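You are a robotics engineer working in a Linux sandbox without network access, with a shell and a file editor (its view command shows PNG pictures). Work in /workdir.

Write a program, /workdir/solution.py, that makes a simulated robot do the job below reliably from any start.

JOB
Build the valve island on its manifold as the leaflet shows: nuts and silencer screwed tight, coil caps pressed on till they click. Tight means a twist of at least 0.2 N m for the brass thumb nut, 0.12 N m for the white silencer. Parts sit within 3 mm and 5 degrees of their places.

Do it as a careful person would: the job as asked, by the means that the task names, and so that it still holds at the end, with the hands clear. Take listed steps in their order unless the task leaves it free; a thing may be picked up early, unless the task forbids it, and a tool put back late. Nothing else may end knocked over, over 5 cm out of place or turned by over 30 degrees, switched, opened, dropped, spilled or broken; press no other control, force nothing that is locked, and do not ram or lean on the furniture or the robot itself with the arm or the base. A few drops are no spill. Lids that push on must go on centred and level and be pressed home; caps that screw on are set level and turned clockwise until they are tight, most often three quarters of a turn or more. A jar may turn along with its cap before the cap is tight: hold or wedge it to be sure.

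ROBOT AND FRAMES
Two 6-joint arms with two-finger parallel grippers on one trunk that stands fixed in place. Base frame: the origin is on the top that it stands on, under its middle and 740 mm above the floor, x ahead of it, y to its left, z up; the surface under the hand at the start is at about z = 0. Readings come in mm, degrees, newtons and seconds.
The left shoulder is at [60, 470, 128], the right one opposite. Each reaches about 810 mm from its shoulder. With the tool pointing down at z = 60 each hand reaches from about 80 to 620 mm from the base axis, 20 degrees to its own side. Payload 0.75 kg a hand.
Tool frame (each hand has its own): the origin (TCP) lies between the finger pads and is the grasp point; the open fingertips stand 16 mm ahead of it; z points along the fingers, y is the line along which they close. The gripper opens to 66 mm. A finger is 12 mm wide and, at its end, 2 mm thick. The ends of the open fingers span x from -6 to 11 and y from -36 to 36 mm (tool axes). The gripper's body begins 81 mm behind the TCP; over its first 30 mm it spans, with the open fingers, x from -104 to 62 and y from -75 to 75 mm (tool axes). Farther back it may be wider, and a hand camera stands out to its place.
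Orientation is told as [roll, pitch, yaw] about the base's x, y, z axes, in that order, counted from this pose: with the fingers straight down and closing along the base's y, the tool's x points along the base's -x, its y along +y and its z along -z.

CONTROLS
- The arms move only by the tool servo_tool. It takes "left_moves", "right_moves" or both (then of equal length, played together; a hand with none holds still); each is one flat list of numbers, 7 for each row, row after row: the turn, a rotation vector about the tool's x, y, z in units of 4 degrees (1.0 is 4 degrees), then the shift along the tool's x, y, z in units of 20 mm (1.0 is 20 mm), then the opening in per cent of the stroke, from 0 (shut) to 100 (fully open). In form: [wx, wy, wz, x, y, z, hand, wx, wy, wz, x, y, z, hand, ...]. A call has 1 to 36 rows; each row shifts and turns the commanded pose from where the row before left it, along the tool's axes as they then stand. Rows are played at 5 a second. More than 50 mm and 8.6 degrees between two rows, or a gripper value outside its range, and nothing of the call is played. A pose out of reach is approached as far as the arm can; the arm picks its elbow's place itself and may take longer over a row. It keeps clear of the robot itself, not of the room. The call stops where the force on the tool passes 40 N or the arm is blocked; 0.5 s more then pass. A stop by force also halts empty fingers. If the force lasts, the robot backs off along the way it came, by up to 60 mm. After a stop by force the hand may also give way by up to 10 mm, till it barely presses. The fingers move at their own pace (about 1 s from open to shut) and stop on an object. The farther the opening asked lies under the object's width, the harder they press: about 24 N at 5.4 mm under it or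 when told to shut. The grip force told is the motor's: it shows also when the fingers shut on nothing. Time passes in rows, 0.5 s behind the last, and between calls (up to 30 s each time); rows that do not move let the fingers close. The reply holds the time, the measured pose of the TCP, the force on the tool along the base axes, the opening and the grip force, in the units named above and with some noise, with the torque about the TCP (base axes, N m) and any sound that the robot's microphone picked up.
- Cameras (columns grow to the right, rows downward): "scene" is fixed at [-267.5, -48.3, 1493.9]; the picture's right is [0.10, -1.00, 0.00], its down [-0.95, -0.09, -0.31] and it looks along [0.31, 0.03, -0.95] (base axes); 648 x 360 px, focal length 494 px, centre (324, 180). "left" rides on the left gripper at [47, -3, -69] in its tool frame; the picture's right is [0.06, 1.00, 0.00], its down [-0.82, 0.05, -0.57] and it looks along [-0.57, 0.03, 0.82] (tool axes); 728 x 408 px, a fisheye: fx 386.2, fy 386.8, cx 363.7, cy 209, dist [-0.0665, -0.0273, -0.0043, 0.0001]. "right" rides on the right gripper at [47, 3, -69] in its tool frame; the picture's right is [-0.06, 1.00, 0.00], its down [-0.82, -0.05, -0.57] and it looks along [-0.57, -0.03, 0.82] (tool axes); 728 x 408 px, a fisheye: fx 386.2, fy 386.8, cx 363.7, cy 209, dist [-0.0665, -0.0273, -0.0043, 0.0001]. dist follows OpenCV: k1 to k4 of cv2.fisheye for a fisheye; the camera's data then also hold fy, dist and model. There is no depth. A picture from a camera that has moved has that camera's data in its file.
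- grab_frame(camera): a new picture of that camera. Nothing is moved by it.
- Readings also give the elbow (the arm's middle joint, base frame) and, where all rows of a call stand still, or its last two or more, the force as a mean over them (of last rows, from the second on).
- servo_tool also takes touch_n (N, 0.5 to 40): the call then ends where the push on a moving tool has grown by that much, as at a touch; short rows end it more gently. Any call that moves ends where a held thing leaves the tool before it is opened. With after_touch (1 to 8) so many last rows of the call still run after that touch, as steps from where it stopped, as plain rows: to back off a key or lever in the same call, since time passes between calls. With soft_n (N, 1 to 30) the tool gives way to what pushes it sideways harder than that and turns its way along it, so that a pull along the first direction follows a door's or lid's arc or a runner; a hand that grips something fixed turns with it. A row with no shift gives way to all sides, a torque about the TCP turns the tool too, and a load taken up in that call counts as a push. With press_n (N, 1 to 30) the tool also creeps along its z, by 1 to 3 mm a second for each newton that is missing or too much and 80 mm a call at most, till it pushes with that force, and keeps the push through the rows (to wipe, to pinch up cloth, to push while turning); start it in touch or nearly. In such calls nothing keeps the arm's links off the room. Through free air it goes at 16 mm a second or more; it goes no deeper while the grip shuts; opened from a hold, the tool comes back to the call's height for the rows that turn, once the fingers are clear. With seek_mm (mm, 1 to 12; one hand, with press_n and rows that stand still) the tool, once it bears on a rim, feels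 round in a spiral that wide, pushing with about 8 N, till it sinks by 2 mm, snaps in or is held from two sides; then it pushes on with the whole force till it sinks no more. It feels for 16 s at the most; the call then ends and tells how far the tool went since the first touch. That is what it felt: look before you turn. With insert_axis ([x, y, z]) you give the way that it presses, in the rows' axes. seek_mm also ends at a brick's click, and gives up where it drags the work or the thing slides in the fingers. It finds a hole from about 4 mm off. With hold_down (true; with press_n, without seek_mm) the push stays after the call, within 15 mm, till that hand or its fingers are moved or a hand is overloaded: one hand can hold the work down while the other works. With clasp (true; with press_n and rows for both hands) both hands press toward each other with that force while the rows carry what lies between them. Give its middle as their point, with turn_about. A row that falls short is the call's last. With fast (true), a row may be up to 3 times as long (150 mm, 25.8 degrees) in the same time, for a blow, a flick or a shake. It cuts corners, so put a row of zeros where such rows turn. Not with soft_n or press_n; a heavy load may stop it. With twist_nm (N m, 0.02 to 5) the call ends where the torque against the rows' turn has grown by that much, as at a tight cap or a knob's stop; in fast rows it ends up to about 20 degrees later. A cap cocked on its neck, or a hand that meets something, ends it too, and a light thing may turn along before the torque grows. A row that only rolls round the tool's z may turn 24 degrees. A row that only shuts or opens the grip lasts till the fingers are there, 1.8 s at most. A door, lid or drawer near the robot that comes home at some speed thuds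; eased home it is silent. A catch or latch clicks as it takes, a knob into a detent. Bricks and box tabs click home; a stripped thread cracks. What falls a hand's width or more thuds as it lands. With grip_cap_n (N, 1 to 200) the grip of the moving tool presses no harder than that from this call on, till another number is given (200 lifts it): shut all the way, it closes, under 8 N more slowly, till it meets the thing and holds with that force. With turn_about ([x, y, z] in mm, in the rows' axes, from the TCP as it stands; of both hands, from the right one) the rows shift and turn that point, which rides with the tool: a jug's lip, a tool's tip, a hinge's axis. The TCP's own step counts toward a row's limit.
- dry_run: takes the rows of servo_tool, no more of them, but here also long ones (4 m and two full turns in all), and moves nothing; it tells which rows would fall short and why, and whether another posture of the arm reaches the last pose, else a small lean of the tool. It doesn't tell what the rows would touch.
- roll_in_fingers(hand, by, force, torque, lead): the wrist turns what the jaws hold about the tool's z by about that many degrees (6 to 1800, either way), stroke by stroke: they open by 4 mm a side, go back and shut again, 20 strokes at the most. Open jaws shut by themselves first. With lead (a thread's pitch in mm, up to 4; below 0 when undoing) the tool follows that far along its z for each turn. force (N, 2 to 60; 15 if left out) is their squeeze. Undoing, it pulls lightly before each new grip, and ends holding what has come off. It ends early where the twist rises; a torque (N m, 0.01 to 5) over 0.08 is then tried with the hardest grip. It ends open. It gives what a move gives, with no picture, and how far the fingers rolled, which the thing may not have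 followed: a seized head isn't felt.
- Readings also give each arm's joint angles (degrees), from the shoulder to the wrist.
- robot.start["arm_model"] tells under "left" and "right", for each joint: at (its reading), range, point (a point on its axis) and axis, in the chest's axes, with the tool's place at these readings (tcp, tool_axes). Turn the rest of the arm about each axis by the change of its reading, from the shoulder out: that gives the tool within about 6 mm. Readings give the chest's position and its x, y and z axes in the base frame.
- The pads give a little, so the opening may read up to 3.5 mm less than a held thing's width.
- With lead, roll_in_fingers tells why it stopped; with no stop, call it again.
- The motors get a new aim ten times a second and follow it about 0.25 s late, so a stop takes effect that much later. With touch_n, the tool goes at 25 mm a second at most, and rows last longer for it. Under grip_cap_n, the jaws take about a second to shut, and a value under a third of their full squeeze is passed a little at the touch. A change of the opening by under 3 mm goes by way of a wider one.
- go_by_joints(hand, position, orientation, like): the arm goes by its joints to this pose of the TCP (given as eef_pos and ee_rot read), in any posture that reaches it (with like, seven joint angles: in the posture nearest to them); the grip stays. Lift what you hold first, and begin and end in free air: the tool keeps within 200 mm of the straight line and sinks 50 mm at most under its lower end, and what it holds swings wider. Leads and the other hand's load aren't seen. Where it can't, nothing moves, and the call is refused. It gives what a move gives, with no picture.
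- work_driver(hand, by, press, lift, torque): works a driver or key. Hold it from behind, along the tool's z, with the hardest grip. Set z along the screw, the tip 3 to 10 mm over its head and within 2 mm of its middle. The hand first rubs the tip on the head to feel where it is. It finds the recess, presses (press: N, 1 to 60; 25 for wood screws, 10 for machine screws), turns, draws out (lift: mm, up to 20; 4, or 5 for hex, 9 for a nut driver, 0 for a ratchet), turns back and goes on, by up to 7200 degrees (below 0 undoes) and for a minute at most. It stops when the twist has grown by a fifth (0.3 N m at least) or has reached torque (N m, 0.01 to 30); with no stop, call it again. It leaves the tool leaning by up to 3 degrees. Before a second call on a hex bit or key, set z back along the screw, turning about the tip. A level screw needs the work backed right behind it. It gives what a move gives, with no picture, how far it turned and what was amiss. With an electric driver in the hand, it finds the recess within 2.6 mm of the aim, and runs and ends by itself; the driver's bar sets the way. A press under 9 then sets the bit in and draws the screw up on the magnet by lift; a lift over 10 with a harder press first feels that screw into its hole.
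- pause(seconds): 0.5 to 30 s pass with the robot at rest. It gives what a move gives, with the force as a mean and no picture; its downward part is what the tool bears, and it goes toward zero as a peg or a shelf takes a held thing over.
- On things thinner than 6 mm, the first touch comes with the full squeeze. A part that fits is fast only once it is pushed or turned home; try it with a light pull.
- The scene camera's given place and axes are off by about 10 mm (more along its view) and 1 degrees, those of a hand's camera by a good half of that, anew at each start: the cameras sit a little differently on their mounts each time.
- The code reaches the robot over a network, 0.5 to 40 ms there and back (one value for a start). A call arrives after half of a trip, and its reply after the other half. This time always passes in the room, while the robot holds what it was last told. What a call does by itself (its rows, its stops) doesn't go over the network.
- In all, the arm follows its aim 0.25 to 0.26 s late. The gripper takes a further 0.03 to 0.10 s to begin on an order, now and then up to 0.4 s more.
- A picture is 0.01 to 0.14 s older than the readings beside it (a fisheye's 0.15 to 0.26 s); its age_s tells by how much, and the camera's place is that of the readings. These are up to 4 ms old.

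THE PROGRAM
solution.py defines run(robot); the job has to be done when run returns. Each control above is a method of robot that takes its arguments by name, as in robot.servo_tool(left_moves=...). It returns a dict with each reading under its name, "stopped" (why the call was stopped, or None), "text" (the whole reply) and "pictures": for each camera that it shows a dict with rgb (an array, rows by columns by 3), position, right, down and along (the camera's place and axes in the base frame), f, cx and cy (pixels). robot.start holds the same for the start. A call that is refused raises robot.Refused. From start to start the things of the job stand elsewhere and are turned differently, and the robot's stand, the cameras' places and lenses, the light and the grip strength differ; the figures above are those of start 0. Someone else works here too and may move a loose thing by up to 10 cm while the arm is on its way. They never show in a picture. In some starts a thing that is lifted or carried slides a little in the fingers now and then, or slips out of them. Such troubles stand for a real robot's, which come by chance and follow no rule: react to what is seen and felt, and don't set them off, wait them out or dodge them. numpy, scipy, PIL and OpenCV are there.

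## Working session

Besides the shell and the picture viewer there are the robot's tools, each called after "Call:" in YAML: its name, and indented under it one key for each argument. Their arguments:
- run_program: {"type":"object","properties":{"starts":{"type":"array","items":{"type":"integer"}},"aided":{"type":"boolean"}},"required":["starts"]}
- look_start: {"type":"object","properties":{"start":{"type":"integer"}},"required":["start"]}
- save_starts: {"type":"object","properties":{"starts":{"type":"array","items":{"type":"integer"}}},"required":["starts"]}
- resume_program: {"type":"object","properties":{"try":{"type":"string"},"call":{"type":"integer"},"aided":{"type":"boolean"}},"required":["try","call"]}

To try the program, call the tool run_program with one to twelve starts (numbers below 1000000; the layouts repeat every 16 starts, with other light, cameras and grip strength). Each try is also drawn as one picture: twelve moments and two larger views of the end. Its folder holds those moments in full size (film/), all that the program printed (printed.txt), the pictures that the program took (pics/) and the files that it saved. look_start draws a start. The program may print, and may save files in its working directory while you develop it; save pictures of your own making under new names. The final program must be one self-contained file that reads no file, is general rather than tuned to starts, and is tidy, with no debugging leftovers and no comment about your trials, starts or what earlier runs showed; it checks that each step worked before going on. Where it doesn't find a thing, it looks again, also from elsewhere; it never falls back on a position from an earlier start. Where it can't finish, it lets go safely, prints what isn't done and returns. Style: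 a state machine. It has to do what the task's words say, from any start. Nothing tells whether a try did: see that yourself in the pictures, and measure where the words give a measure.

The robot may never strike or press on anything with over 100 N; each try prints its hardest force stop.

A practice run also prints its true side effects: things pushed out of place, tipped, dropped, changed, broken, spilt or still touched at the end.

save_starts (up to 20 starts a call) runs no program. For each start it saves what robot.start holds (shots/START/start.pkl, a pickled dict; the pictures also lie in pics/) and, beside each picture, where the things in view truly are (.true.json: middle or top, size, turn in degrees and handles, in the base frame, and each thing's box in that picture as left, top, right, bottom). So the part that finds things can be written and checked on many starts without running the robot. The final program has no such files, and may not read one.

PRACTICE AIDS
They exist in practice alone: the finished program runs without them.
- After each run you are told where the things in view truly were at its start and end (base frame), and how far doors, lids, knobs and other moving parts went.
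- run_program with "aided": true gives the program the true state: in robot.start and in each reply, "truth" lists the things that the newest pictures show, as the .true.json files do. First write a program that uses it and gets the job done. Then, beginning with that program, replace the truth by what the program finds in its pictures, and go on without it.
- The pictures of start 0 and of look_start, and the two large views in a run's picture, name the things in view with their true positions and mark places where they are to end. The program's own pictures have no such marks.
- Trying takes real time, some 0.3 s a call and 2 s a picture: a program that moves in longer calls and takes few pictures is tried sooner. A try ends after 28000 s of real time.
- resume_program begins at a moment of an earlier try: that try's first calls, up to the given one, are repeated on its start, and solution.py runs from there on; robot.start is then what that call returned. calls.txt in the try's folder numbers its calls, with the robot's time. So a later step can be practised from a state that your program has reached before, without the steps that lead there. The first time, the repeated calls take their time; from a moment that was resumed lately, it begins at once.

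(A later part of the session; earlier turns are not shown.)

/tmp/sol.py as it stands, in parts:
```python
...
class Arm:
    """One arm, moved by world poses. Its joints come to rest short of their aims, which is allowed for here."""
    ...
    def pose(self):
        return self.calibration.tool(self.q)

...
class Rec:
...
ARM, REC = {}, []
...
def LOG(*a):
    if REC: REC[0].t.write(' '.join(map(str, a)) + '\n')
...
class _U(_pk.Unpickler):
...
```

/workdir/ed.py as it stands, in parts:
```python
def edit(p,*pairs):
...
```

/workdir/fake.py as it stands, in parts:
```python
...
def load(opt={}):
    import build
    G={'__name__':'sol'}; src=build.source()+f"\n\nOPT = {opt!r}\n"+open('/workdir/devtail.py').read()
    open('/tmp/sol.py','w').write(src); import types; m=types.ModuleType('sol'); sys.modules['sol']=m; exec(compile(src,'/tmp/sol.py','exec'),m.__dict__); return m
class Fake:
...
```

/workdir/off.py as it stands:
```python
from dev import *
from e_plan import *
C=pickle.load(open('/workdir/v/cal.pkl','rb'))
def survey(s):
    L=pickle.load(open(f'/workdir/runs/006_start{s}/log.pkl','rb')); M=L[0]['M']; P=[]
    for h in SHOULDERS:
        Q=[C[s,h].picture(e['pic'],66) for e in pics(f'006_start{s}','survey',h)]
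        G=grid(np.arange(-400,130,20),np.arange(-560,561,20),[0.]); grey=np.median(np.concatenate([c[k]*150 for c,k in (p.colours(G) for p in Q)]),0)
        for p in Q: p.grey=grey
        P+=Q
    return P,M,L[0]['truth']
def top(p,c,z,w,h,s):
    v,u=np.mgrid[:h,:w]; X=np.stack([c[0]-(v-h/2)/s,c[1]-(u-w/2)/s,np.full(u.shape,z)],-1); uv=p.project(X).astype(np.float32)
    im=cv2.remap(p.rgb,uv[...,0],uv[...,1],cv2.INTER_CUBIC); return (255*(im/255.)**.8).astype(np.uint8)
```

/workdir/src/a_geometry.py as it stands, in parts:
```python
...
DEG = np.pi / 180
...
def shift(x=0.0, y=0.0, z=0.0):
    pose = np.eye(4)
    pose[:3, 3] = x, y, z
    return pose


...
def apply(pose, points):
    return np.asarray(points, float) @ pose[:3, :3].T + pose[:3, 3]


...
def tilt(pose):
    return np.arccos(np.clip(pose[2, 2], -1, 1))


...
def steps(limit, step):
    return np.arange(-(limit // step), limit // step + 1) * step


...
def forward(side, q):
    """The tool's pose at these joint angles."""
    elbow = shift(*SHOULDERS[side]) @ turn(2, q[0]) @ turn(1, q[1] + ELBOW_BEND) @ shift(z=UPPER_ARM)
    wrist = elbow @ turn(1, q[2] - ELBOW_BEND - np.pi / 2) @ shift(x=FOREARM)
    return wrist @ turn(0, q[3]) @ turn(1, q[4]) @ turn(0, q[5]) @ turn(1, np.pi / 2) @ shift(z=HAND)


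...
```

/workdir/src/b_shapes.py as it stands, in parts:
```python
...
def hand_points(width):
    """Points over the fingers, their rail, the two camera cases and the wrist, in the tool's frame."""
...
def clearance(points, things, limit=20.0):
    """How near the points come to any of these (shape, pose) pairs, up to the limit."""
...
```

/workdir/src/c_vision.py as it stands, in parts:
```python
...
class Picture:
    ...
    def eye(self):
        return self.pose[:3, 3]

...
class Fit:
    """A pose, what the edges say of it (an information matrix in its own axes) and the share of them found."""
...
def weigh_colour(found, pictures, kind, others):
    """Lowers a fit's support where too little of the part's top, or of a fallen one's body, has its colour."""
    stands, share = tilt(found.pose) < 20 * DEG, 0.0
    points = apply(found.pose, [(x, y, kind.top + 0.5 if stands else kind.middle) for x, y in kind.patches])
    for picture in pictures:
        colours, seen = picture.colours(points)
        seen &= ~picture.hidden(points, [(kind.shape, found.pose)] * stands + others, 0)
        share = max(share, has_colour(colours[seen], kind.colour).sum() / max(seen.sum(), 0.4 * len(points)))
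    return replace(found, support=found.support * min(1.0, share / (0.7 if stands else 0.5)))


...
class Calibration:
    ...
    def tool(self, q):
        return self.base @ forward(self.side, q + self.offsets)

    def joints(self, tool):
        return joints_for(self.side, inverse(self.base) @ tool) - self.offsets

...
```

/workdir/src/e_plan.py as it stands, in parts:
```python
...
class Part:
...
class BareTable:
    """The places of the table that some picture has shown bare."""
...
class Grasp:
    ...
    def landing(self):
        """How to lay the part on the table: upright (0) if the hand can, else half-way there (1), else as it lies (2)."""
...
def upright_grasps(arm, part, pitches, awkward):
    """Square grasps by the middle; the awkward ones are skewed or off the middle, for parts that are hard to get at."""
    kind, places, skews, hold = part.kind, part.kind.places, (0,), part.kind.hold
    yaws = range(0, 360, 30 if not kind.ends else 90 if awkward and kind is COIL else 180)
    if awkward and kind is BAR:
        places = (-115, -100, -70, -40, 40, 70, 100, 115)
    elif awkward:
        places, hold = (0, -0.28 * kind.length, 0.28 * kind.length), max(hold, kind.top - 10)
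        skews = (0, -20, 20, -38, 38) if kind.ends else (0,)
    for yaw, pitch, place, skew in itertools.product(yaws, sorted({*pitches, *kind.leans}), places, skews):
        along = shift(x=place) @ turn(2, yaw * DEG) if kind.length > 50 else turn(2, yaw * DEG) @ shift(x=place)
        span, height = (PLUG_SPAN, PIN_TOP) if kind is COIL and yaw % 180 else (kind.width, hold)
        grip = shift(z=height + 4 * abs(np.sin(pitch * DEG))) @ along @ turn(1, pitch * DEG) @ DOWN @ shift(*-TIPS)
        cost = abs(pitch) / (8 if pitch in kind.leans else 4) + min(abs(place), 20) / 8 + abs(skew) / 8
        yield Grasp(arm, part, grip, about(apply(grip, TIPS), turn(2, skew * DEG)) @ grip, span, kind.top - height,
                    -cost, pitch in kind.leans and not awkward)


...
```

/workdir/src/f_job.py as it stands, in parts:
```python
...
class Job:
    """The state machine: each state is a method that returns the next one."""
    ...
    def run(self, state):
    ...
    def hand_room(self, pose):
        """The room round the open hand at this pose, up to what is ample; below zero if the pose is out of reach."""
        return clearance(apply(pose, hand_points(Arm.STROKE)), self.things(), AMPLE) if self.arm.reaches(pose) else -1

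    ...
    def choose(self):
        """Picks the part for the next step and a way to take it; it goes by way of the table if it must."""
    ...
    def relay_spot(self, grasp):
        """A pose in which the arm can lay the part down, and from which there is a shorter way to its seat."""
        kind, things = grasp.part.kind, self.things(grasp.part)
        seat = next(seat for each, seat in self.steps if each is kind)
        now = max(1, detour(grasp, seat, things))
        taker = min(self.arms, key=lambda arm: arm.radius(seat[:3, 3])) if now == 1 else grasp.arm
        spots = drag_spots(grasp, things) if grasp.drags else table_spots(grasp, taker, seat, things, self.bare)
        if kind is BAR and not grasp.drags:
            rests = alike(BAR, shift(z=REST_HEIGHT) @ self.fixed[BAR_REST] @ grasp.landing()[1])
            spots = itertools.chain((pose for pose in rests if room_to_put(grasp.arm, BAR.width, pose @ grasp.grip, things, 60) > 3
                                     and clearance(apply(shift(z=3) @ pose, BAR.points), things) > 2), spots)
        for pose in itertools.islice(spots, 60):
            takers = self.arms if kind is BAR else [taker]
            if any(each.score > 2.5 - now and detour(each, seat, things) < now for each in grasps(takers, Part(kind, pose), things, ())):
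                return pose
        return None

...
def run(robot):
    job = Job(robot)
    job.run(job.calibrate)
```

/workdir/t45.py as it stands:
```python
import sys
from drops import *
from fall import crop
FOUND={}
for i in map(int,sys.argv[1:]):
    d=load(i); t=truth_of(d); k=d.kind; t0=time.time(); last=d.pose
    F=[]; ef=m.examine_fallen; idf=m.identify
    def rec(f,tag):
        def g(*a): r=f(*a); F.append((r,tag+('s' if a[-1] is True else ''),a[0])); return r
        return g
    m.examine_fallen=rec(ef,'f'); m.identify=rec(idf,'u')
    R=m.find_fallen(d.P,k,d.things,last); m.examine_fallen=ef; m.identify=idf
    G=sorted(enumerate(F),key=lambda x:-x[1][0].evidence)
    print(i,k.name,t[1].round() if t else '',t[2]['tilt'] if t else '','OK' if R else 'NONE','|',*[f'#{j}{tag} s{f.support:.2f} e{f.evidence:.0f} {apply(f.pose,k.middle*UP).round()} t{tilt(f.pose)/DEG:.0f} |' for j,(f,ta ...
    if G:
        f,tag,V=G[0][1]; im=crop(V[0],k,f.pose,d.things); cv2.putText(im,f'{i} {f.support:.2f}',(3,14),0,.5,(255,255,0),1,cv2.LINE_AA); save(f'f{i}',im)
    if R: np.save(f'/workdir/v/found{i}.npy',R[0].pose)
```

```bash
cd /workdir && python3 - <<'E'
from ed import edit
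edit('c_vision.py',("stands, share = tilt(found.pose) < 20 * DEG, 0.0","stands, share = bool(tilt(found.pose) < 20 * DEG), 0.0"))
E
python3 build.py; cat drops.py; cat x_drop.py; rm -f v/found*.npy; export OMP_NUM_THREADS=1 OPENBLAS_NUM_THREADS=1; (timeout 560 python3 t45.py $(seq 0 2 65) > /tmp/t45a.txt 2>&1 &  timeout 560 python3 t45.py $(seq 1 2 65) > /tmp/t45b.txt 2>&1; wait); cat /tmp/t45a.txt /tmp/t45b.txt | sort -n
```

```text
2119 lines
import glob,pickle,os
from dev import *
import e_plan as m
from e_plan import *
FILES=sorted(glob.glob('/workdir/runs/02[2-4]_start*/drop*.pkl'))
TN={'seal plate':'green seal plate','coil':'black coil','coil cap':'yellow coil cap','brass nut':'brass thumb nut','silencer':'white silencer'}
class D: pass
def load(i):
    f=FILES[i]; r=pickle.load(open(f,'rb')); d=D(); d.name=f.split('/')[-2]+'/'+f[-8:-4]
    K={k.name:k for k in KINDS}; d.kind=K[r['kind']]; d.pose=r['pose']; d.base=r['base']
    d.P=[Picture(a,pose,mount,w,g) for a,pose,mount,w,g in r['shots']]
    d.fixed=[(getattr(m,n),T) for n,T in r['fixed']]; d.parts=[(K[n],T,mo) for n,T,mo in r['parts']]
    d.things=d.fixed+[(k.shape,T) for k,T,_ in d.parts]; d.truth=r['truth']; return d
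def top(p,c,z,w,h,s):
    v,u=np.mgrid[:h,:w]; X=np.stack([c[0]-(v-h/2)/s,c[1]-(u-w/2)/s,np.full(u.shape,z)],-1); uv=p.project(X).astype(np.float32)
    im=cv2.remap(p.rgb,uv[...,0],uv[...,1],cv2.INTER_CUBIC); return (255*(im/255.)**.8).astype(np.uint8)
def truth_of(d):
    name=TN.get(d.kind.name,d.kind.name); out=[]
    for t in d.truth or []:
        if t['name']==name:
            c=apply(d.base,t['centre'])
            if all(np.hypot(*(c[:2]-T[:2,3]))>14 or k is not d.kind for k,T,_ in d.parts): out.append((np.hypot(*(c[:2]-d.pose[:2,3])),c,t))
    return min(out,key=lambda o:o[0]) if out else None
# dev: injected drops. DROPS = {start: {step index: [seconds after the grip, ...]}}
DROPS = eval(OPT.get('drops', '{}')).get(int(_os.getcwd().split('start')[-1]) if 'start' in _os.getcwd() else 0, {})
JOB = []; DUE = [None]; HELD = [False]
_ji = Job.__init__
def _j(s, robot): _ji(s, robot); JOB[:] = [s]
Job.__init__ = _j
ALL = leaflet_steps()
def step_index(job): return next(i for i, (k, T) in enumerate(ALL) if job.steps and k is job.steps[0][0] and np.abs(T - job.steps[0][1])[:2, 3].max() < 1)
_sv = Arm.servo
def _servo(a, moves, **o):
    job = JOB[0]; held = job.grip is not None and a.opening == 0 and not job.grasp.drags
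    if held and not HELD[0] and job.steps:
        L = DROPS.get(step_index(job), [])
        DUE[0] = L.pop(0) if L and tilt(job.part.pose) < .1 and (L[0] not in ('hover', 'low', 'near') or job.spot is None) else None
        if isinstance(DUE[0], (int, float)): DUE[0] += a.reply['t']
    HELD[0] = held; due = DUE[0]; k = None
    if held and due is not None and 'press_n' not in o:
        top = job.steps[0][1]; over = job.seat is not None and apart(a.pose, job.seat @ job.grip) < 10
        if due == 'hover': k = 1 if over else None
        elif due == 'low': k = len(moves) - 2 if over else None
        elif due == 'near': k = max(0, len(moves) - 6) if job.seat is not None else None
        elif a.reply['t'] + .2 * len(moves) + .5 > due: k = int(np.clip((due - a.reply['t']) / .2, 0, len(moves) - 1))
    if k is None: return _sv(a, moves, **o)
    DUE[0] = None; z = [np.zeros(6)]; key = a.side + '_moves'; mv = list(moves) + z * 3
    rows = a.rows(mv[:k], 0)[key] + a.rows(mv[k:k + 2], a.width + 7)[key] + a.rows(mv[k + 2:k + 3] + z * 2, 0)[key]
    r = dict(a.read(a.robot.servo_tool(**{key: rows[:36 * 7]}))); LOG('DROP', due, job.part.kind.name, xyh(a.pose @ inverse(job.grip)))
    r['stopped'] = 'injected: the held thing left the tool'; job.part.injected = True; return r
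Arm.servo = _servo
if OPT.get('collect') and DROPS:
    _search = Job.search
    def search(job):
        if not getattr(job.part, 'injected', False): return _search(job)
        part = job.part; part.injected = False; shots = []; look = Arm.look; old = part.pose
        def rec(a):
            p = look(a); shots.append((a.data, p.pose, a.calibration.mount, a.width, p.grey)); return p
        Arm.look = rec
        try: nxt = _search(job)
        finally: Arm.look = look
        truth = job.robot.grab_frame(camera='scene').get('truth')
        with open(f'drop{REC[0].n:04d}.pkl', 'wb') as h:
            _pk.dump(dict(kind=part.kind.name, pose=old, shots=shots, truth=truth, base=job.arm.calibration.base, fixed=[(next(k for k, v in globals().items() if v is s), T) for s, T in job.fixed.items()],
                          parts=[(p.kind.name, p.pose, p.mounted) for p in job.parts if p is not part]), h)
        job.effort = 0
        if part in job.parts and DROPS.get(step_index(job)) and part.pose[2, 3] < 20: return job.choose
        job.bare.bare &= np.linalg.norm(job.bare.points[..., :2] - old[:2, 3], axis=2) > 80
        if part in job.parts: job.parts.remove(part)
        job.steps.pop(0); job.part = None; part.kind.count -= 1
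        return job.choose
    Job.search = search
0 seal plate [ 73. 345.  17.] 0 OK | #2u s0.89 e597 [ 62. 338.  15.] t0 | #3f s0.89 e596 [ 62. 338.  15.] t0 | 8s
1 seal plate [-154.   88.    3.] 0 OK | #1f s0.77 e449 [-168.   84.    1.] t0 | #0u s0.11 e-353 [-186.   72.    1.] t0 | 5s
2 seal plate [ 74. 233.  16.] 0 OK | #1f s0.87 e586 [ 62. 225.  15.] t0 | #0u s0.31 e-116 [ 62. 226.   1.] t0 | 6s
3 seal plate [23. 97. 34.] 0 OK | #3f s0.88 e443 [ 8. 90. 32.] t1 | #2u s0.87 e442 [ 8. 90. 32.] t0 | 7s
4 seal plate [-86. -19.  17.] 28 OK | #10u s0.83 e347 [ 1. 72. 35.] t0 | #1f s0.60 e239 [-67. -24.  22.] t27 | 18s
5 seal plate [ 74. 232.  15.] 0 OK | #1f s0.91 e641 [ 62. 225.  15.] t0 | #0u s0.30 e-119 [ 62. 225.   1.] t0 | 5s
6 seal plate [ 17. 111.  44.] 90 OK | #11fs s0.84 e347 [  4. 105.  44.] t90 | #9f s0.38 e-7 [-18. 102.  69.] t95 | 41s
7 seal plate [ 17. 111.  44.] 90 OK | #3f s0.90 e574 [ 48. 172.   4.] t15 | #2u s0.73 e377 [ 48. 172.   4.] t0 | 8s
8 seal plate [ 72. 345.  15.] 0 OK | #3f s0.90 e603 [ 62. 339.  15.] t0 | #2u s0.88 e589 [ 62. 339.  15.] t0 | 8s
9 seal plate [-42. 215.   1.] 0 OK | #2u s0.88 e560 [-54. 210.   1.] t0 | #3f s0.87 e554 [-54. 210.   1.] t1 | 7s
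10 seal plate [ 37. 371.  12.] 18 OK | #3f s0.91 e580 [ 27. 364.  12.] t18 | #2u s0.42 e18 [ 26. 364.  13.] t0 | 7s
11 blue valve [-151.  144.   31.] 0 OK | #1f s0.78 e555 [-165.  140.   12.] t1 | #0u s0.33 e-107 [-153.  142.   11.] t0 | 7s
12 blue valve [-68. 111.  40.] 17 OK | #3f s0.85 e567 [-87. 105.  22.] t17 | #2u s0.43 e39 [-85. 106.  21.] t0 | 10s
13 silver valve [-16. 301.  31.] 0 OK | #0u s0.78 e550 [-27. 295.  12.] t0 | #1f s0.78 e549 [-27. 295.  12.] t0 | 7s
14 silver valve [  3. 231.  32.] 9 OK | #3f s0.75 e523 [-12. 225.  14.] t9 | #2u s0.54 e210 [-10. 226.  11.] t0 | 10s
15 silver valve [-48. 338.  31.] 0 OK | #1f s0.75 e558 [-58. 332.  12.] t1 | #0u s0.29 e-156 [-67. 324.  11.] t0 | 6s
16 silver valve [-96. 236.  31.] 0 OK | #2u s0.73 e524 [-108.  231.   12.] t0 | #3f s0.73 e511 [-108.  231.   12.] t1 | 9s
17 blue valve [-131.  363.   31.] 0 OK | #2u s0.77 e544 [-142.  358.   12.] t0 | #3f s0.77 e538 [-142.  358.   12.] t1 | 9s
18 blue valve [-125.  356.   31.] 0 OK | #2u s0.76 e568 [-135.  351.   11.] t0 | #3f s0.71 e490 [-135.  351.   11.] t3 | 8s
19 clamp bar [-113.   10.   12.] 0 OK | #1u s0.77 e223 [-114.   15.   11.] t1 | #0u s0.19 e-87 [-59.   6.   8.] t3 | 37s
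20 brass nut   OK | #3f s0.72 e144 [151. 151.  13.] t90 | #2u s0.50 e48 [153. 152.  10.] t0 | 6s
21 brass nut   OK | #3f s0.89 e220 [  15. -102.   42.] t2 | #2u s0.87 e212 [  15. -102.   42.] t0 | 8s
22 silencer   OK | #29fs s0.72 e182 [-138. -345.   12.] t89 | #3f s0.71 e179 [-138. -345.   12.] t89 | 66s
23 coil [-191.  -72.   15.] 0 OK | #1f s0.86 e596 [-186.  -67.   15.] t1 | #0u s0.85 e587 [-186.  -67.   15.] t0 | 11s
24 coil [-179.   14.   15.] 0 OK | #3f s0.86 e634 [-179.   23.   15.] t0 | #2u s0.86 e631 [-179.   23.   15.] t0 | 19s
25 coil [ 119. -326.   15.] 0 OK | #2u s0.83 e535 [ 119. -317.   14.] t0 | #3f s0.82 e524 [ 119. -317.   14.] t1 | 14s
26 coil [  86. -198.   13.] 90 OK | #5f s0.77 e466 [  91. -196.   13.] t90 | #3f s0.46 e38 [ -55. -124.   50.] t90 | 22s
27 coil [ 122. -367.   15.] 0 OK | #2u s0.85 e610 [ 130. -355.   14.] t0 | #3f s0.85 e603 [ 130. -355.   14.] t0 | 13s
28 coil [ 122. -368.   15.] 0 OK | #3f s0.86 e611 [ 130. -356.   14.] t0 | #2u s0.85 e611 [ 130. -356.   14.] t0 | 14s
29 coil [-1. 25. 52.] 90 OK | #5f s0.79 e483 [  91. -196.   12.] t90 | #4u s0.52 e109 [  83. -186.   22.] t0 | 21s
30 coil cap [  93. -150.    7.] 0 OK | #0u s0.77 e179 [  95. -144.    7.] t0 | #1f s0.76 e176 [  95. -144.    7.] t0 | 5s
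31 coil cap [ 65. -72.   7.] 0 OK | #2u s0.81 e187 [ 65. -65.   6.] t0 | #3f s0.80 e185 [ 65. -65.   6.] t0 | 7s
32 coil cap [ 62. -36.   7.] 0 OK | #1f s0.77 e158 [ 63. -29.   7.] t1 | #0u s0.77 e156 [ 63. -29.   7.] t0 | 5s
33 coil cap [ 6. 24. 39.] 0 OK | #2u s0.82 e165 [ 5. 30. 39.] t0 | #3f s0.82 e164 [ 5. 30. 39.] t1 | 7s
34 coil cap [ 62. -36.   7.] 0 OK | #2u s0.82 e204 [ 63. -29.   7.] t0 | #3f s0.82 e203 [ 63. -29.   7.] t1 | 6s
35 coil cap [ 62. -36.   7.] 0 OK | #1f s0.81 e173 [ 62. -29.   7.] t1 | #0u s0.79 e169 [ 62. -29.   7.] t0 | 5s
36 coil cap [ 127. -132.    9.] 85 OK | #5f s0.72 e137 [-164. -349.    9.] t90 | #3f s0.71 e134 [-164. -349.    9.] t89 | 9s
37 brass nut   OK | #1f s0.71 e47 [-225. -158.    8.] t86 | #26fs s0.56 e22 [-227. -158.    2.] t173 | 45s
38 silencer   OK | #3f s0.77 e266 [  36. -180.   11.] t91 | #2u s0.35 e-29 [  32. -175.    4.] t0 | 12s
39 coil [  18. -113.   49.] 0 OK | #26fs s0.73 e65 [-0. -9. 40.] t91 | #2u s0.47 e41 [ -0. -98.  45.] t0 | 118s
40 coil [   2. -231.   22.] 90 OK | #3f s0.72 e515 [  -9. -229.   14.] t90 | #1f s0.72 e508 [  -9. -229.   14.] t90 | 17s
41 coil cap [32. 49. 41.] 90 OK | #17fs s0.70 e91 [22. 47. 40.] t151 | #3f s0.69 e86 [22. 47. 40.] t152 | 54s
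42 coil cap [35. 47. 43.] 90 OK | #1f s0.85 e169 [-89.  -4.   9.] t91 | #0u s0.42 e8 [-90.  -5.   7.] t0 | 6s
43 coil cap [  43. -127.   44.] 90 OK | #9f s0.79 e125 [-89.  -3.  10.] t89 | #5f s0.59 e59 [-90.  -2.   6.] t21 | 13s
44 coil cap [  8. -95.  64.] 152 OK | #9f s0.74 e148 [-91.  -2.   4.] t97 | #8u s0.69 e144 [-89.  -4.   8.] t0 | 16s
45 seal plate [ -9. -12.  41.] 38 OK | #1f s0.91 e638 [  1. -19.  41.] t38 | #0u s0.13 e-336 [  3. -26.  57.] t0 | 5s
46 seal plate [-8. -8. 39.] 29 OK | #2u s0.95 e540 [-74. -16.   1.] t0 | #3f s0.94 e511 [-74. -16.   1.] t2 | 8s
47 silver valve [-129.   55.   28.] 90 OK | #3f s0.82 e404 [-120.   31.   29.] t90 | #2u s0.60 e208 [-120.   30.   30.] t0 | 9s
48 blue valve [-12. -22.  44.] 90 OK | #3f s0.75 e404 [ -1. -47.  44.] t90 | #2u s0.53 e202 [ -0. -47.  44.] t1 | 9s
49 clamp bar [-111.    5.   30.] 12 OK | #6u s0.93 e237 [-101.    1.   31.] t12 | #1u s0.42 e7 [-51.   3.  33.] t15 | 46s
50 brass nut   OK | #3f s0.68 e145 [-65.  97.  13.] t91 | #29fs s0.65 e133 [-65.  97.  12.] t91 | 61s
51 brass nut   OK | #3f s0.83 e134 [-226.   85.    6.] t7 | #2u s0.49 e30 [-231.   71.   20.] t0 | 6s
52 brass nut [-53. 102.  14.] 90 OK | #3f s0.76 e158 [-233.   34.    7.] t1 | #2u s0.75 e152 [-232.   34.    7.] t0 | 7s
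53 silencer   OK | #3f s0.73 e188 [  45. -230.   11.] t90 | #2u s0.49 e67 [  48. -236.    5.] t0 | 10s
54 coil [ 140. -179.   14.] 0 OK | #2u s0.80 e526 [ 153. -188.   14.] t0 | #3f s0.80 e523 [ 153. -188.   14.] t0 | 12s
55 coil [-109. -120.   14.] 0 OK | #2u s0.87 e636 [ -98. -120.   15.] t0 | #3f s0.87 e633 [ -98. -120.   15.] t0 | 17s
56 coil [-28. -91.  46.] 0 OK | #7f s0.80 e389 [-13. -96.  47.] t0 | #1f s0.48 e72 [-54.  20.  37.] t90 | 27s
57 coil [-33. -86.  46.] 0 OK | #0u s0.78 e445 [-19. -90.  47.] t0 | #1f s0.78 e441 [-19. -90.  47.] t0 | 10s
58 coil [ 59. -52.  14.] 180 OK | #3f s0.86 e462 [ 71. -63.  14.] t179 | #2u s0.69 e317 [ 71. -63.  14.] t0 | 13s
59 coil [ -37. -287.   14.] 0 OK | #0u s0.87 e542 [ -36. -296.   14.] t0 | #1f s0.87 e542 [ -36. -296.   14.] t1 | 9s
60 coil [ -16. -189.   14.] 0 OK | #5f s0.81 e557 [  -9. -201.   15.] t0 | #4u s0.81 e556 [  -9. -201.   15.] t0 | 19s
61 coil cap [  58. -128.    8.] 87 OK | #5f s0.83 e165 [  66. -134.    9.] t88 | #3f s0.52 e50 [  66. -135.    9.] t163 | 9s
62 coil cap [-99. -77.   6.] 0 OK | #5f s0.65 e112 [-90. -82.   7.] t2 | #30fs s0.64 e106 [-90. -82.   7.] t2 | 46s
64 coil cap [  58. -128.    8.] 87 OK | #3f s0.84 e161 [  66. -135.    8.] t87 | #2u s0.50 e40 [  66. -135.    8.] t0 | 7s
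```

```bash
cd /workdir && cat t20.py fake.py; cat devtail.py; cat t11.py; cat t32.py
```

```text
# offline planning test on the survey pictures of starts 0..11
import os,sys,time,pickle
import off, fake
from fake import *
def make(s):
    m=load(); os.makedirs(f'/tmp/f{s}',exist_ok=True); os.chdir(f'/tmp/f{s}')
    st=pickle.load(open(f"/workdir/shots/{s}/start.pkl",'rb')); f=Fake(m,st); r=m.Rec(f); m.REC[:]=[r]; job=m.Job(r)
    for a in job.arms:
        o=off.C[s,a.side]; a.calibration.seen_mount=o.seen_mount; a.calibration.adopt(o.values); a.aim_known=True
    P,M,truth=off.survey(s)
    job.fixed={m.ROBOT:job.arms[0].calibration.base,m.MANIFOLD:np.eye(4),m.LEAFLET:m.find_leaflet(P)}
    cache=f'/workdir/v/parts{s}.pkl'
    if not os.path.exists(cache):
        for p in P: job.bare.add(p)
        for least in (.55,.42):
            for kind in filter(job.missing,m.KINDS): job.parts+=m.find_parts(P,kind,job.missing(kind),job.things(),least)
        pickle.dump(([(p.kind.name,p.pose) for p in job.parts],job.bare.bare),open(cache,'wb'))
    L,job.bare.bare=pickle.load(open(cache,'rb')); job.parts=[m.Part(next(k for k in m.KINDS if k.name==n),T) for n,T in L]
    job.fixed[m.BAR_REST]=m.find_bar_rest(P); job.calibrated=True; job.rounds=1
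    f.held=lambda: job.grasp.span if job.part and job.arm.opening==0 else 0
    class Pic:
        def __init__(s,a): s.pose=a.pose@a.calibration.mount
    m.Arm.look=lambda a:Pic(a); m.Arm.twist=property(lambda a:.4); m.Arm.sounds=property(lambda a:'snap',lambda a,v:None); m.BareTable.add=lambda *a:None
    m.fit=lambda views,pose,*a,**k:m.Fit(pose,np.eye(6),.9,100); m.scan=lambda views,poses,*a,**k:[(1,p) for p in poses]*2
    m.examine=m.identify=lambda p,kind,pose,*a,**k:m.Fit(pose,np.eye(6),.9,100)
    def admits(a,pose,opening):
        return m.clearance(m.apply(pose,m.hand_points(50)),[(m.ROBOT,a.calibration.base)])>8
    m.Arm.admits=admits
    def skip(job):
        m.LOG('!! SKIP',job.steps[0][0].name); k,seat=job.steps.pop(0); job.effort=0
        c=[p for p in job.parts if p.kind is k and not p.mounted]
        if c: job.parts.remove(c[0])
        job.parts.append(m.Part(k,seat,True)); job.grip=None; return job.choose
    m.Job.survey=m.Job.recover=skip
    for a in job.arms: job.use(a); job.travel(job.view_pose(a,m.PARK))
    return m,job
if __name__=='__main__':
  for s in map(int,sys.argv[1:]):
    m,job=make(s); t=time.time(); n=len(job.parts); m.print=lambda *a:None
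    if os.environ.get('ONLY'): job.steps=[job.steps[i] for i in eval(os.environ['ONLY'])]
    job.run(job.choose); out=''
    for l in open('trace.txt'):
        if l.startswith(('== mo','== pu','== se','== dr')): out+={'mo':'M','pu':'r','se':'S','dr':'D'}[l[3:5]]
        if l.startswith('!!'): out+='<'+l[3:60].strip()+'>'
    print(s,n,out,'sim',round(m.REC[0].r.t),'cpu',round(time.time()-t),flush=True)
"""kinematic stand-in robot with ideal vision, for logic tests"""
import sys,os,pickle,copy,numpy as np
from scipy.spatial.transform import Rotation
np.set_printoptions(precision=2,suppress=True,linewidth=200)
def load(opt={}):
    import build
    G={'__name__':'sol'}; src=build.source()+f"\n\nOPT = {opt!r}\n"+open('/workdir/devtail.py').read()
    open('/tmp/sol.py','w').write(src); import types; m=types.ModuleType('sol'); sys.modules['sol']=m; exec(compile(src,'/tmp/sol.py','exec'),m.__dict__); return m
class Fake:
    class Refused(Exception): pass
    def __init__(s,m,start):
        s.m=m; s.start=start; s.cmd={h:m.tool_reading(start,h) for h in m.SHOULDERS}; s.w={h:66. for h in s.cmd}; s.t=0; s.held=lambda:0
    def reply(s):
        r=dict(s.start,stopped=None,text='',t=round(s.t,1),pictures={})
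        for h,T in s.cmd.items():
            a=s.m.ARM.get(h); q=s.m.joints_for(h,T)
            if a: q=q+a.sag-a.ways*a.FRICTION
            T=s.m.forward(h,q); r[h+'_eef_pos']=T[:3,3].tolist(); r[h+'_ee_rot']=Rotation.from_matrix((T@s.m.DOWN)[:3,:3]).as_euler('xyz',degrees=True).tolist(); r[h+'_width']=round(max(s.w[h],s.held()),1)
        return r
    def servo_tool(s,left_moves=None,right_moves=None,**k):
        for h,R in (('left',left_moves),('right',right_moves)):
            if R:
                R=np.reshape(R,(-1,7)); assert len(R)<=36
                for r in R:
                    assert np.linalg.norm(r[:3])*4<=(8.6 if r[[0,1,3,4,5]].any() else 24) and np.linalg.norm(r[3:6])*20<=50,r
                    s.cmd[h]=s.cmd[h]@s.m.from_vector(r[:6]*s.m.spread(4,20)); s.w[h]=r[6]*.66; s.t+=.2
        s.t+=.5; return s.reply()
    def go_by_joints(s,hand,position,orientation,like=None):
        s.cmd[hand]=s.m.tool_reading({hand+'_eef_pos':position,hand+'_ee_rot':orientation},hand); return s.reply()
    def dry_run(s,**k): return dict(text='')
    def grab_frame(s,camera): return dict(text='',pictures={camera:s.start['pictures'][camera]})


# ================= DEV =================
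import pickle as _pk, os as _os, json as _js, time as _tm, sys as _sys, traceback as _tb
np.set_printoptions(precision=2, suppress=True, linewidth=200)
class Rec:
    def __init__(s, robot, n=0):
        s.r, s.n, s.start, s.Refused = robot, n, robot.start, robot.Refused
        s.f = open('log.pks', 'wb'); s.t = open('trace.txt', 'w', buffering=1); s.t0 = _tm.time(); s.dump('start', {}, robot.start)
    def dump(s, name, kw, r):
        r = dict(r); r['pictures'] = {k: {a: b for a, b in v.items() if a != 'rgb'} for k, v in (r.get('pictures') or {}).items()}
        _pk.dump((s.n, name, kw, r, ARMS()), s.f); s.f.flush()
    def __getattr__(s, name):
        if name.startswith('__'): raise AttributeError(name)
        def call(**kw):
            t = _tm.time()
            try: r = getattr(s.r, name)(**kw)
            except s.Refused as e:
                s.n += 1; s.dump(name, kw, {'refused': str(e)}); LOG('REFUSED', name, e); raise
            s.n += 1; s.dump(name, kw, r)
            h = kw.get('hand') or kw.get('camera') or ('left' if 'left_moves' in kw else 'right')
            o = {k: (len(v) // 7 if k.endswith('moves') else v) for k, v in kw.items() if k not in ('hand', 'camera', 'position', 'orientation', 'like', 'insert_axis')}
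            a = ARM.get(h); x = ''
            if h + '_eef_pos' in r and a:
                T = a.calibration.tool(joints_for(h, tool_reading(r, h))); x = f"{T[:3, 3].round(1)} e{(T - a.meant)[:3, 3].round(1)} w{r[h + '_width']} g{r[h + '_grasp_force']} F{r[h + '_force']} T{-tool_reading(r, h)[:3, 2] @ r[h + '_ft_torque']:.2f} t{r['t']}"
            extra = [l for l in r['text'].split('\n') if l and not l.startswith(('t:', 'left_', 'right_', 'chest', 'truth', 'left joints', 'right joints'))] if name != 'grab_frame' else ''
            s.t.write(f"  #{s.n} {name[:5]} {h[0]} {' '.join(f'{k[-7:]}={v}' for k, v in o.items())} {x} {extra or ''} [{_tm.time() - t:.1f}]\n")
            return r
        return call
ARM, REC = {}, []
def ARMS(): return {h: dict(aim=a.aim.copy(), goal=a.goal.copy(), ways=a.ways.copy(), sag=a.sag.copy(), opening=a.opening) for h, a in ARM.items() if hasattr(a, 'aim_known')}
def LOG(*a):
    if REC: REC[0].t.write(' '.join(map(str, a)) + '\n')
def dv(T):
    v = to_vector(T); v[:3] /= DEG; return v
def xyh(T): return np.r_[T[:3, 3], heading(T) / DEG]
_init = Arm.__init__
def _ai(s, robot, side): _init(s, robot, side); ARM[side] = s
Arm.__init__ = _ai
class _P(_pk.Pickler):
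    def persistent_id(s, o):
        if isinstance(o, Rec): return 'robot'
        if isinstance(o, (Shape, Kind)):
            for k, v in globals().items():
                if v is o: return k
                if isinstance(v, Kind) and v.shape is o: return k + '.shape'
        if isinstance(o, np.ndarray) and o.shape[:2] == (408, 728): return 'None'
        if isinstance(o, type) and globals().get(o.__name__) is o and o.__module__ == __name__: return o.__name__
class _U(_pk.Unpickler):
    def persistent_load(s, k): return REC[0] if k == 'robot' else eval(k)
def draw(p, things=(), s=1.5, others=(), gamma=.75, text=None):
    im = cv2.resize((255 * (p.rgb / 255.) ** gamma).astype(np.uint8), None, fx=s, fy=s, interpolation=cv2.INTER_CUBIC)
    for sh, T, oth in things:
        _, uv, n, t = p.edges(sh, T, oth)
        if not len(uv): continue
        d, w = p.nearest_edges(uv, n, t, 2)
        for u, g in zip(uv, (abs(d) < 1) & (w > 0)): cv2.circle(im, tuple(np.round(((u + .5) * s - .5) * 16).astype(int).tolist()), 10, (0, 255, 0) if g else (255, 0, 0), -1, cv2.LINE_AA, 4)
    if text: cv2.putText(im, text, (5, 18), 0, .55, (255, 255, 0), 1, cv2.LINE_AA)
    return im
def nameof(sh): return next((k.name for k in KINDS if k.shape is sh), 'manifold' if sh is MANIFOLD else 'group' if isinstance(sh, Group) else 'shape')
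_fit = fit; FITS = {}; QUIET = [0]
def fit(views, pose, doubt, others=(), *a, **k):
    f = _fit(views, pose, doubt, others, *a, **k); p, sh = views[0]
    if not QUIET[0] and REC:
        LOG(f"    fit {nameof(sh)} s{f.support:.2f} n{f.points} at {xyh(f.pose)} tilt {tilt(f.pose) / DEG:.1f} d {dv(inverse(pose) @ f.pose)}")
        if FITS.get('p') is not p: FITS.update(p=p, l={}, n=REC[0].n)
        key = nameof(sh), round(f.pose[0, 3] / 15), round(f.pose[1, 3] / 15)
        if key not in FITS['l'] or FITS['l'][key][0] < f.support: FITS['l'][key] = f.support, (sh, f.pose, others)
        FITS['dirty'] = True
    return f
def flush():
    if FITS.get('dirty'):
        _os.makedirs('dbg', exist_ok=True); FITS['dirty'] = False
        cv2.imwrite(f"dbg/{FITS['n']:04d}.jpg", draw(FITS['p'], [v[1] for v in FITS['l'].values()], text=f"#{FITS['n']} " + ' '.join(f'{k[0]} {v[0]:.2f}' for k, v in FITS['l'].items()))[..., ::-1])
_look = Arm.look
def _lk(s): flush(); return _look(s)
Arm.look = _lk
_fp = find_parts
def find_parts(*a, **k):
    QUIET[0] += 1; t = _tm.process_time()
    try: r = _fp(*a, **k)
    finally: QUIET[0] -= 1
    LOG('  found', a[1].name, *[xyh(p.pose).round() for p in r], f'{_tm.process_time() - t:.1f}s'); return r
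_settle = Arm.land
def _st(s, goal, *a, **k):
    r = _settle(s, goal, *a, **k); LOG('    landed', goal[:3, 3], dv(inverse(goal) @ s.pose), 'sag', s.sag / DEG); return r
Arm.land = _st
def wrap(job_class):
    def make(name, f):
        def state(job):
            flush(); _os.makedirs('st', exist_ok=True); r = REC[0]
            with open(f'st/{r.n:04d}.pkl', 'wb') as h: _P(h).dump((job, name))
            k = job.steps[0] if job.steps else None
            LOG(f"== {name} @{r.n} real {_tm.time() - r.t0:.0f} cpu {_tm.process_time():.0f}", k[0].name + str(k[1][:2, 3]) if k else '', 'part', xyh(job.part.pose) if job.part else '')
            if OPT.get('stop') and eval(OPT['stop']): raise SystemExit
            try: return f(job)
            except Exception as e: LOG('!! ', name, repr(e)); raise
        state.__name__ = name; return state
    for name in STATES:
        if hasattr(job_class, name): setattr(job_class, name, make(name, getattr(job_class, name)))
STATES = 'calibrate survey choose approach pick drag put_down mount screw tighten press check search recover finish'.split()
wrap(Job)
_run = run
def run(robot):
    rec = Rec(robot, OPT.get('call', 0)); REC[:] = [rec]
    try:
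        if OPT.get('state'):
            job, name = _U(open(OPT['state'], 'rb')).load()
            for a in job.arms:
                ARM[a.side] = a
            if OPT.get('pre'): exec(OPT['pre'], globals(), dict(job=job))
            job.run(getattr(job, OPT.get('at', name)))
        else:
            job = Job(rec); K = int(_os.getcwd().split('start')[-1])
            if OPT.get('only'): job.steps = [job.steps[i] for i in eval(OPT['only']).get(K, range(20))]
            job.run(job.calibrate)
    except SystemExit: pass
    except Exception: LOG(_tb.format_exc()); print(_tb.format_exc()[-600:])
    flush(); print('real', round(_tm.time() - rec.t0), 'cpu', round(_tm.process_time()), 'calls', rec.n)
from logs import *
from dev import *
from c_vision import *
import fake,re
m=fake.load(); m.REC[:]=[None]
def job_of(run,call): return m._U(open(glob.glob(f'/workdir/runs/{run}*')[0]+f'/st/{call:04d}.pkl','rb')).load()[0]
def views(run,call,what):
    """pictures of a run with the best fitted pose of that kind, from the trace"""
    job=job_of(run,call); S=shots(run); out={}; n=0
    for l in open(glob.glob(f'/workdir/runs/{run}*')[0]+'/trace.txt'):
        if l.startswith('  #'): n=int(l.split()[0][1:])
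        x=re.match(r'\s+fit '+what+r' s([\d.]+) n\d+ at \[([^]]*)\] tilt ([\d.]+)',l)
        if x and n in S and n>=call:
            v=list(map(float,x[2].split())); s=float(x[1])-.05*float(x[3])
            if n not in out or out[n][0]<s:
                h,d,w=S[n]; cal=next(a for a in job.arms if a.side==h).calibration
                out[n]=s,cal.picture(d,w),shift(*v[:3])@turn(2,v[3]*DEG)
    return out
def crop(p,sh,T,c=(0,0,8),s=4,r=150):
    im=draw(p,[(sh,T)] if sh else [],s); u=(p.project(apply(T,c))*s).astype(int); y=np.clip(u[1]-r,0,408*s-2*r); x=np.clip(u[0]-r,0,728*s-2*r); return im[y:y+2*r,x:x+2*r]
if __name__=='__main__':
    V=views('014_start1',69,'brass nut'); print({k:round(v[0],2) for k,v in V.items()})
    save('a',tile([crop(p,None,T,s=3,r=180) for s,p,T in V.values()][:8],4))
from t11 import *
job=job_of('022_start54',799); part=job.part; arm=job.arms[1]
print(arm.radius(part.pose[:3,3]))
for aw in (False,True):
    G=m.grasps(job.arms,part,job.things(part),awkward=aw); print(aw,len(G))
    for g in G[:14]:
        P=apply(g.tool,m.hand_points(g.room(job.things(part))[1])); low=P[:,2]<100
        print(f'{g.score:.1f} span {g.span} w {g.width} open {g.room(job.things(part))} rmin {arm.radius(P[low]).min():.1f} tips {arm.radius(apply(g.tool,TIPS)):.1f} pitch {np.arccos(-g.tool[2,2])/DEG:.0f}')
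```

```bash
cd /workdir; ls runs | tail -20; du -sh runs; df -h /workdir | tail -1
```

```text
021_start4
021_start9
022_start24
022_start26
022_start36
022_start41
022_start43
022_start54
023_start12
023_start14
023_start24
023_start26
023_start39
023_start70
024_start13
024_start15
024_start24
024_start26
024_start39
024_start86
12G	runs
/dev/vda        252G   18G   65G  21% /
```

```bash
cd /workdir && cat > t46.py <<'E'
# offline planning test for found fallen poses
import os,sys,time,pickle,glob
from fake import *
FILES=sorted(glob.glob('/workdir/runs/02[2-4]_start*/drop*.pkl'))
def make(i):
    m=load(); os.makedirs(f'/tmp/g{i}',exist_ok=True); os.chdir(f'/tmp/g{i}')
    d=pickle.load(open(FILES[i],'rb')); run=os.path.dirname(FILES[i]); n=int(FILES[i][-8:-4])
    sts=sorted(glob.glob(run+'/st/*.pkl')); stf=[s for s in sts if int(s[-8:-4])<n-1][-1]
    st=pickle.load(open(f"/workdir/shots/0/start.pkl",'rb')); f=Fake(m,st); r=m.Rec(f); m.REC[:]=[r]
    job,name=m._U(open(stf,'rb')).load(); job.lost=set(); job.effort=0
    for a in job.arms:
        m.ARM[a.side]=a; f.cmd[a.side]=m.forward(a.side,a.aim); a.aim_known=True; a.opening=66.
    part=job.part; part.pose=np.load(f'/workdir/v/found{i}.npy'); part.dropped=True; part.tried=[]; job.grip=job.seat=None; job.steps=job.steps[:1]
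    f.held=lambda: job.grasp.span if job.part and job.arm.opening==0 else 0
    class Pic:
        def __init__(s,a): s.pose=a.pose@a.calibration.mount
    m.Arm.look=lambda a:Pic(a); m.Arm.twist=property(lambda a:.4); m.Arm.sounds=property(lambda a:'snap',lambda a,v:None); m.BareTable.add=lambda *a:None
    m.fit=lambda views,pose,*a,**k:m.Fit(pose,np.eye(6),.9,100); m.scan=lambda views,poses,*a,**k:[(1,p) for p in poses]*2
    m.examine=m.identify=lambda p,kind,pose,*a,**k:m.Fit(pose,np.eye(6),.9,100)
    m.find_fallen=lambda p,kind,things,last=None:[m.Part(kind,last,dropped=True)]
    m.Arm.admits=lambda a,pose,opening:m.clearance(m.apply(pose,m.hand_points(50)),[(m.ROBOT,a.calibration.base)])>8
    def skip(job): m.LOG('!! SKIP'); job.steps=[]; job.grip=None; return None
    m.Job.survey=m.Job.recover=skip
    job.parts=[p for p in job.parts if p is part or p.mounted or p.kind is not part.kind]
    return m,job
if __name__=='__main__':
  for i in map(int,sys.argv[1:]):
    if not os.path.exists(f'/workdir/v/found{i}.npy'): continue
    m,job=make(i); t=time.time(); m.print=lambda *a:None; p=job.part; T=p.pose.copy()
    job.run(job.choose); out=''
    for l in open('trace.txt'):
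        if l.startswith(('== mo','== pu','== se','== dr','== ch')): out+={'mo':'M','pu':'r','se':'S','dr':'D','ch':''}[l[3:5]]
        if l.startswith('!!'): out+='<'+l[3:70].strip()+'>'
    print(i,p.kind.name,T[:3,3].round(),'tilt',round(m.tilt(T)/m.DEG),out,'sim',round(m.REC[0].r.t),'cpu',round(time.time()-t),flush=True)
E
export OMP_NUM_THREADS=1 OPENBLAS_NUM_THREADS=1; (timeout 560 python3 t46.py 6 7 10 12 14 20 22 26 36 37 38 39 40 41 42 44 > /tmp/t46a.txt 2>&1 &  timeout 560 python3 t46.py 3 21 33 45 47 48 49 50 51 53 56 57 58 61 19 > /tmp/t46b.txt 2>&1; wait); cat /tmp/t46a.txt /tmp/t46b.txt | sort -n
```

```text
3 seal plate [ 8. 90. 30.] tilt 1 <choose Trouble('no seal plate can be taken')><SKIP> sim 5 cpu 7
19 clamp bar [-114.   15.    7.] tilt 1 M sim 42 cpu 2
21 brass nut [  15. -101.   31.] tilt 2 M sim 49 cpu 3
33 coil cap [ 5. 30. 32.] tilt 0 M sim 27 cpu 2
45 seal plate [  1. -20.  40.] tilt 38 rSM sim 84 cpu 11
47 silver valve [-122.   19.   29.] tilt 90 rSM sim 80 cpu 7
48 blue valve [  0. -59.  44.] tilt 90 rSrSM sim 134 cpu 12
49 clamp bar [-101.    1.   27.] tilt 12 rSM sim 118 cpu 7
50 brass nut [-56.  90.  13.] tilt 91 rSM sim 104 cpu 7
51 brass nut [-226.   86.   -5.] tilt 7 rSM sim 109 cpu 13
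53 silencer [  35. -198.   11.] tilt 90 M sim 58 cpu 3
56 coil [-13. -96.  32.] tilt 0 rSM sim 84 cpu 5
57 coil [-19. -90.  32.] tilt 0 M sim 39 cpu 2
58 coil [ 71. -64.  29.] tilt 179 rSrSrSM sim 176 cpu 23
61 coil cap [  65. -128.    8.] tilt 88 rSrSM sim 129 cpu 21
```

```bash
cd /workdir && cat /tmp/t46a.txt | tail; cat /tmp/g6/trace.txt | tail -5 | cut -c1-200
```

```text
== choose @0 real 0 cpu 1 seal plate[ 0. 72.] part [  3.51 107.01  44.13  13.79]
```

```bash
cd /workdir && python3 - <<'E'
from ed import edit
edit('e_plan.py',("max(hold, kind.top - 10)","max(hold, kind.top - 10, 1)"))
edit('f_job.py',("for pose in itertools.islice(spots, 60):","for pose in itertools.islice(spots, 60 if now == 1 else 12):"))
E
export OMP_NUM_THREADS=1 OPENBLAS_NUM_THREADS=1; (timeout 500 python3 t46.py 7 10 12 14 20 22 26 3 > /tmp/t46a.txt 2>&1 &  timeout 500 python3 t46.py 36 37 38 39 40 41 42 44 > /tmp/t46b.txt 2>&1; wait); cat /tmp/t46a.txt /tmp/t46b.txt | sort -n
```

```text
3 seal plate [ 8. 90. 30.] tilt 1 rSM sim 70 cpu 9
7 seal plate [ 49. 173.   2.] tilt 15 rSM sim 74 cpu 7
10 seal plate [ 28. 364.  10.] tilt 18 rSrSM sim 122 cpu 11
12 blue valve [-91. 105.  11.] tilt 17 rSM sim 68 cpu 8
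14 silver valve [-14. 225.   2.] tilt 9 rSM sim 75 cpu 7
20 brass nut [151. 140.  13.] tilt 90 <choose Trouble('no brass nut can be taken')><SKIP> sim 4 cpu 1
22 silencer [-135. -311.   11.] tilt 89 rSM sim 100 cpu 7
26 coil [  77. -203.   12.] tilt 90 rSrS<approach Trouble('there is no view of the coil')><SKIP> sim 93 cpu 10
36 coil cap [-160. -343.    9.] tilt 90 rSrSM sim 117 cpu 19
37 brass nut [-236. -156.    7.] tilt 86 rSM sim 95 cpu 10
38 silencer [  34. -214.   11.] tilt 91 rSrSM sim 135 cpu 14
39 coil [-15.  -9.  40.] tilt 91 <choose Trouble('no coil can be taken')><SKIP> sim 4 cpu 6
40 coil [ -24. -233.   14.] tilt 90 <approach Trouble('there is no view of the coil')><SKIP> sim 4 cpu 1
41 coil cap [19. 49. 46.] tilt 151 <choose Trouble('no coil cap can be taken')><SKIP> sim 4 cpu 4
42 coil cap [-90. -10.   9.] tilt 91 rSrSM sim 127 cpu 42
44 coil cap [-97.   1.   5.] tilt 97 rSrSM sim 134 cpu 31
```

```bash
cd /workdir && cat > t47.py <<'E'
from t46 import *
m,job=make(40); job.choose(); g=job.grasp; job.arm=g.arm; tool=g.tool; print(g.arm.side,tool.round(2),g.score,g.arm.calibration.joints(tool)/m.DEG,g.landing()[0])
for lift in range(30,150,30):
    T=m.shift(z=15)@tool@m.shift(x=10,z=-lift); print(lift,job.hand_room(T),g.arm.calibration.joints(T)/m.DEG)
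E
python3 t47.py
```

```text
right [[   0.59    0.22   -0.77   -2.12]
 [   0.13   -0.98   -0.18 -227.71]
 [  -0.79    0.     -0.61   24.18]
 [   0.      0.      0.      1.  ]] -2.3613441125057384 [  32.74   30.9   103.51   14.05   94.08 -167.24] 0
30 -1.4487149675769615 [  31.47   31.76   95.42   13.37  101.3  -166.28]
60 -1.9564120950002177 [  30.56   33.32   88.28   13.05  106.9  -165.57]
90 -1.9561881709307158 [  29.74   35.48   80.33   12.94  112.68 -164.78]
120 -1.771608662948097 [  28.99   38.34   71.3    13.09  118.82 -163.82]
```

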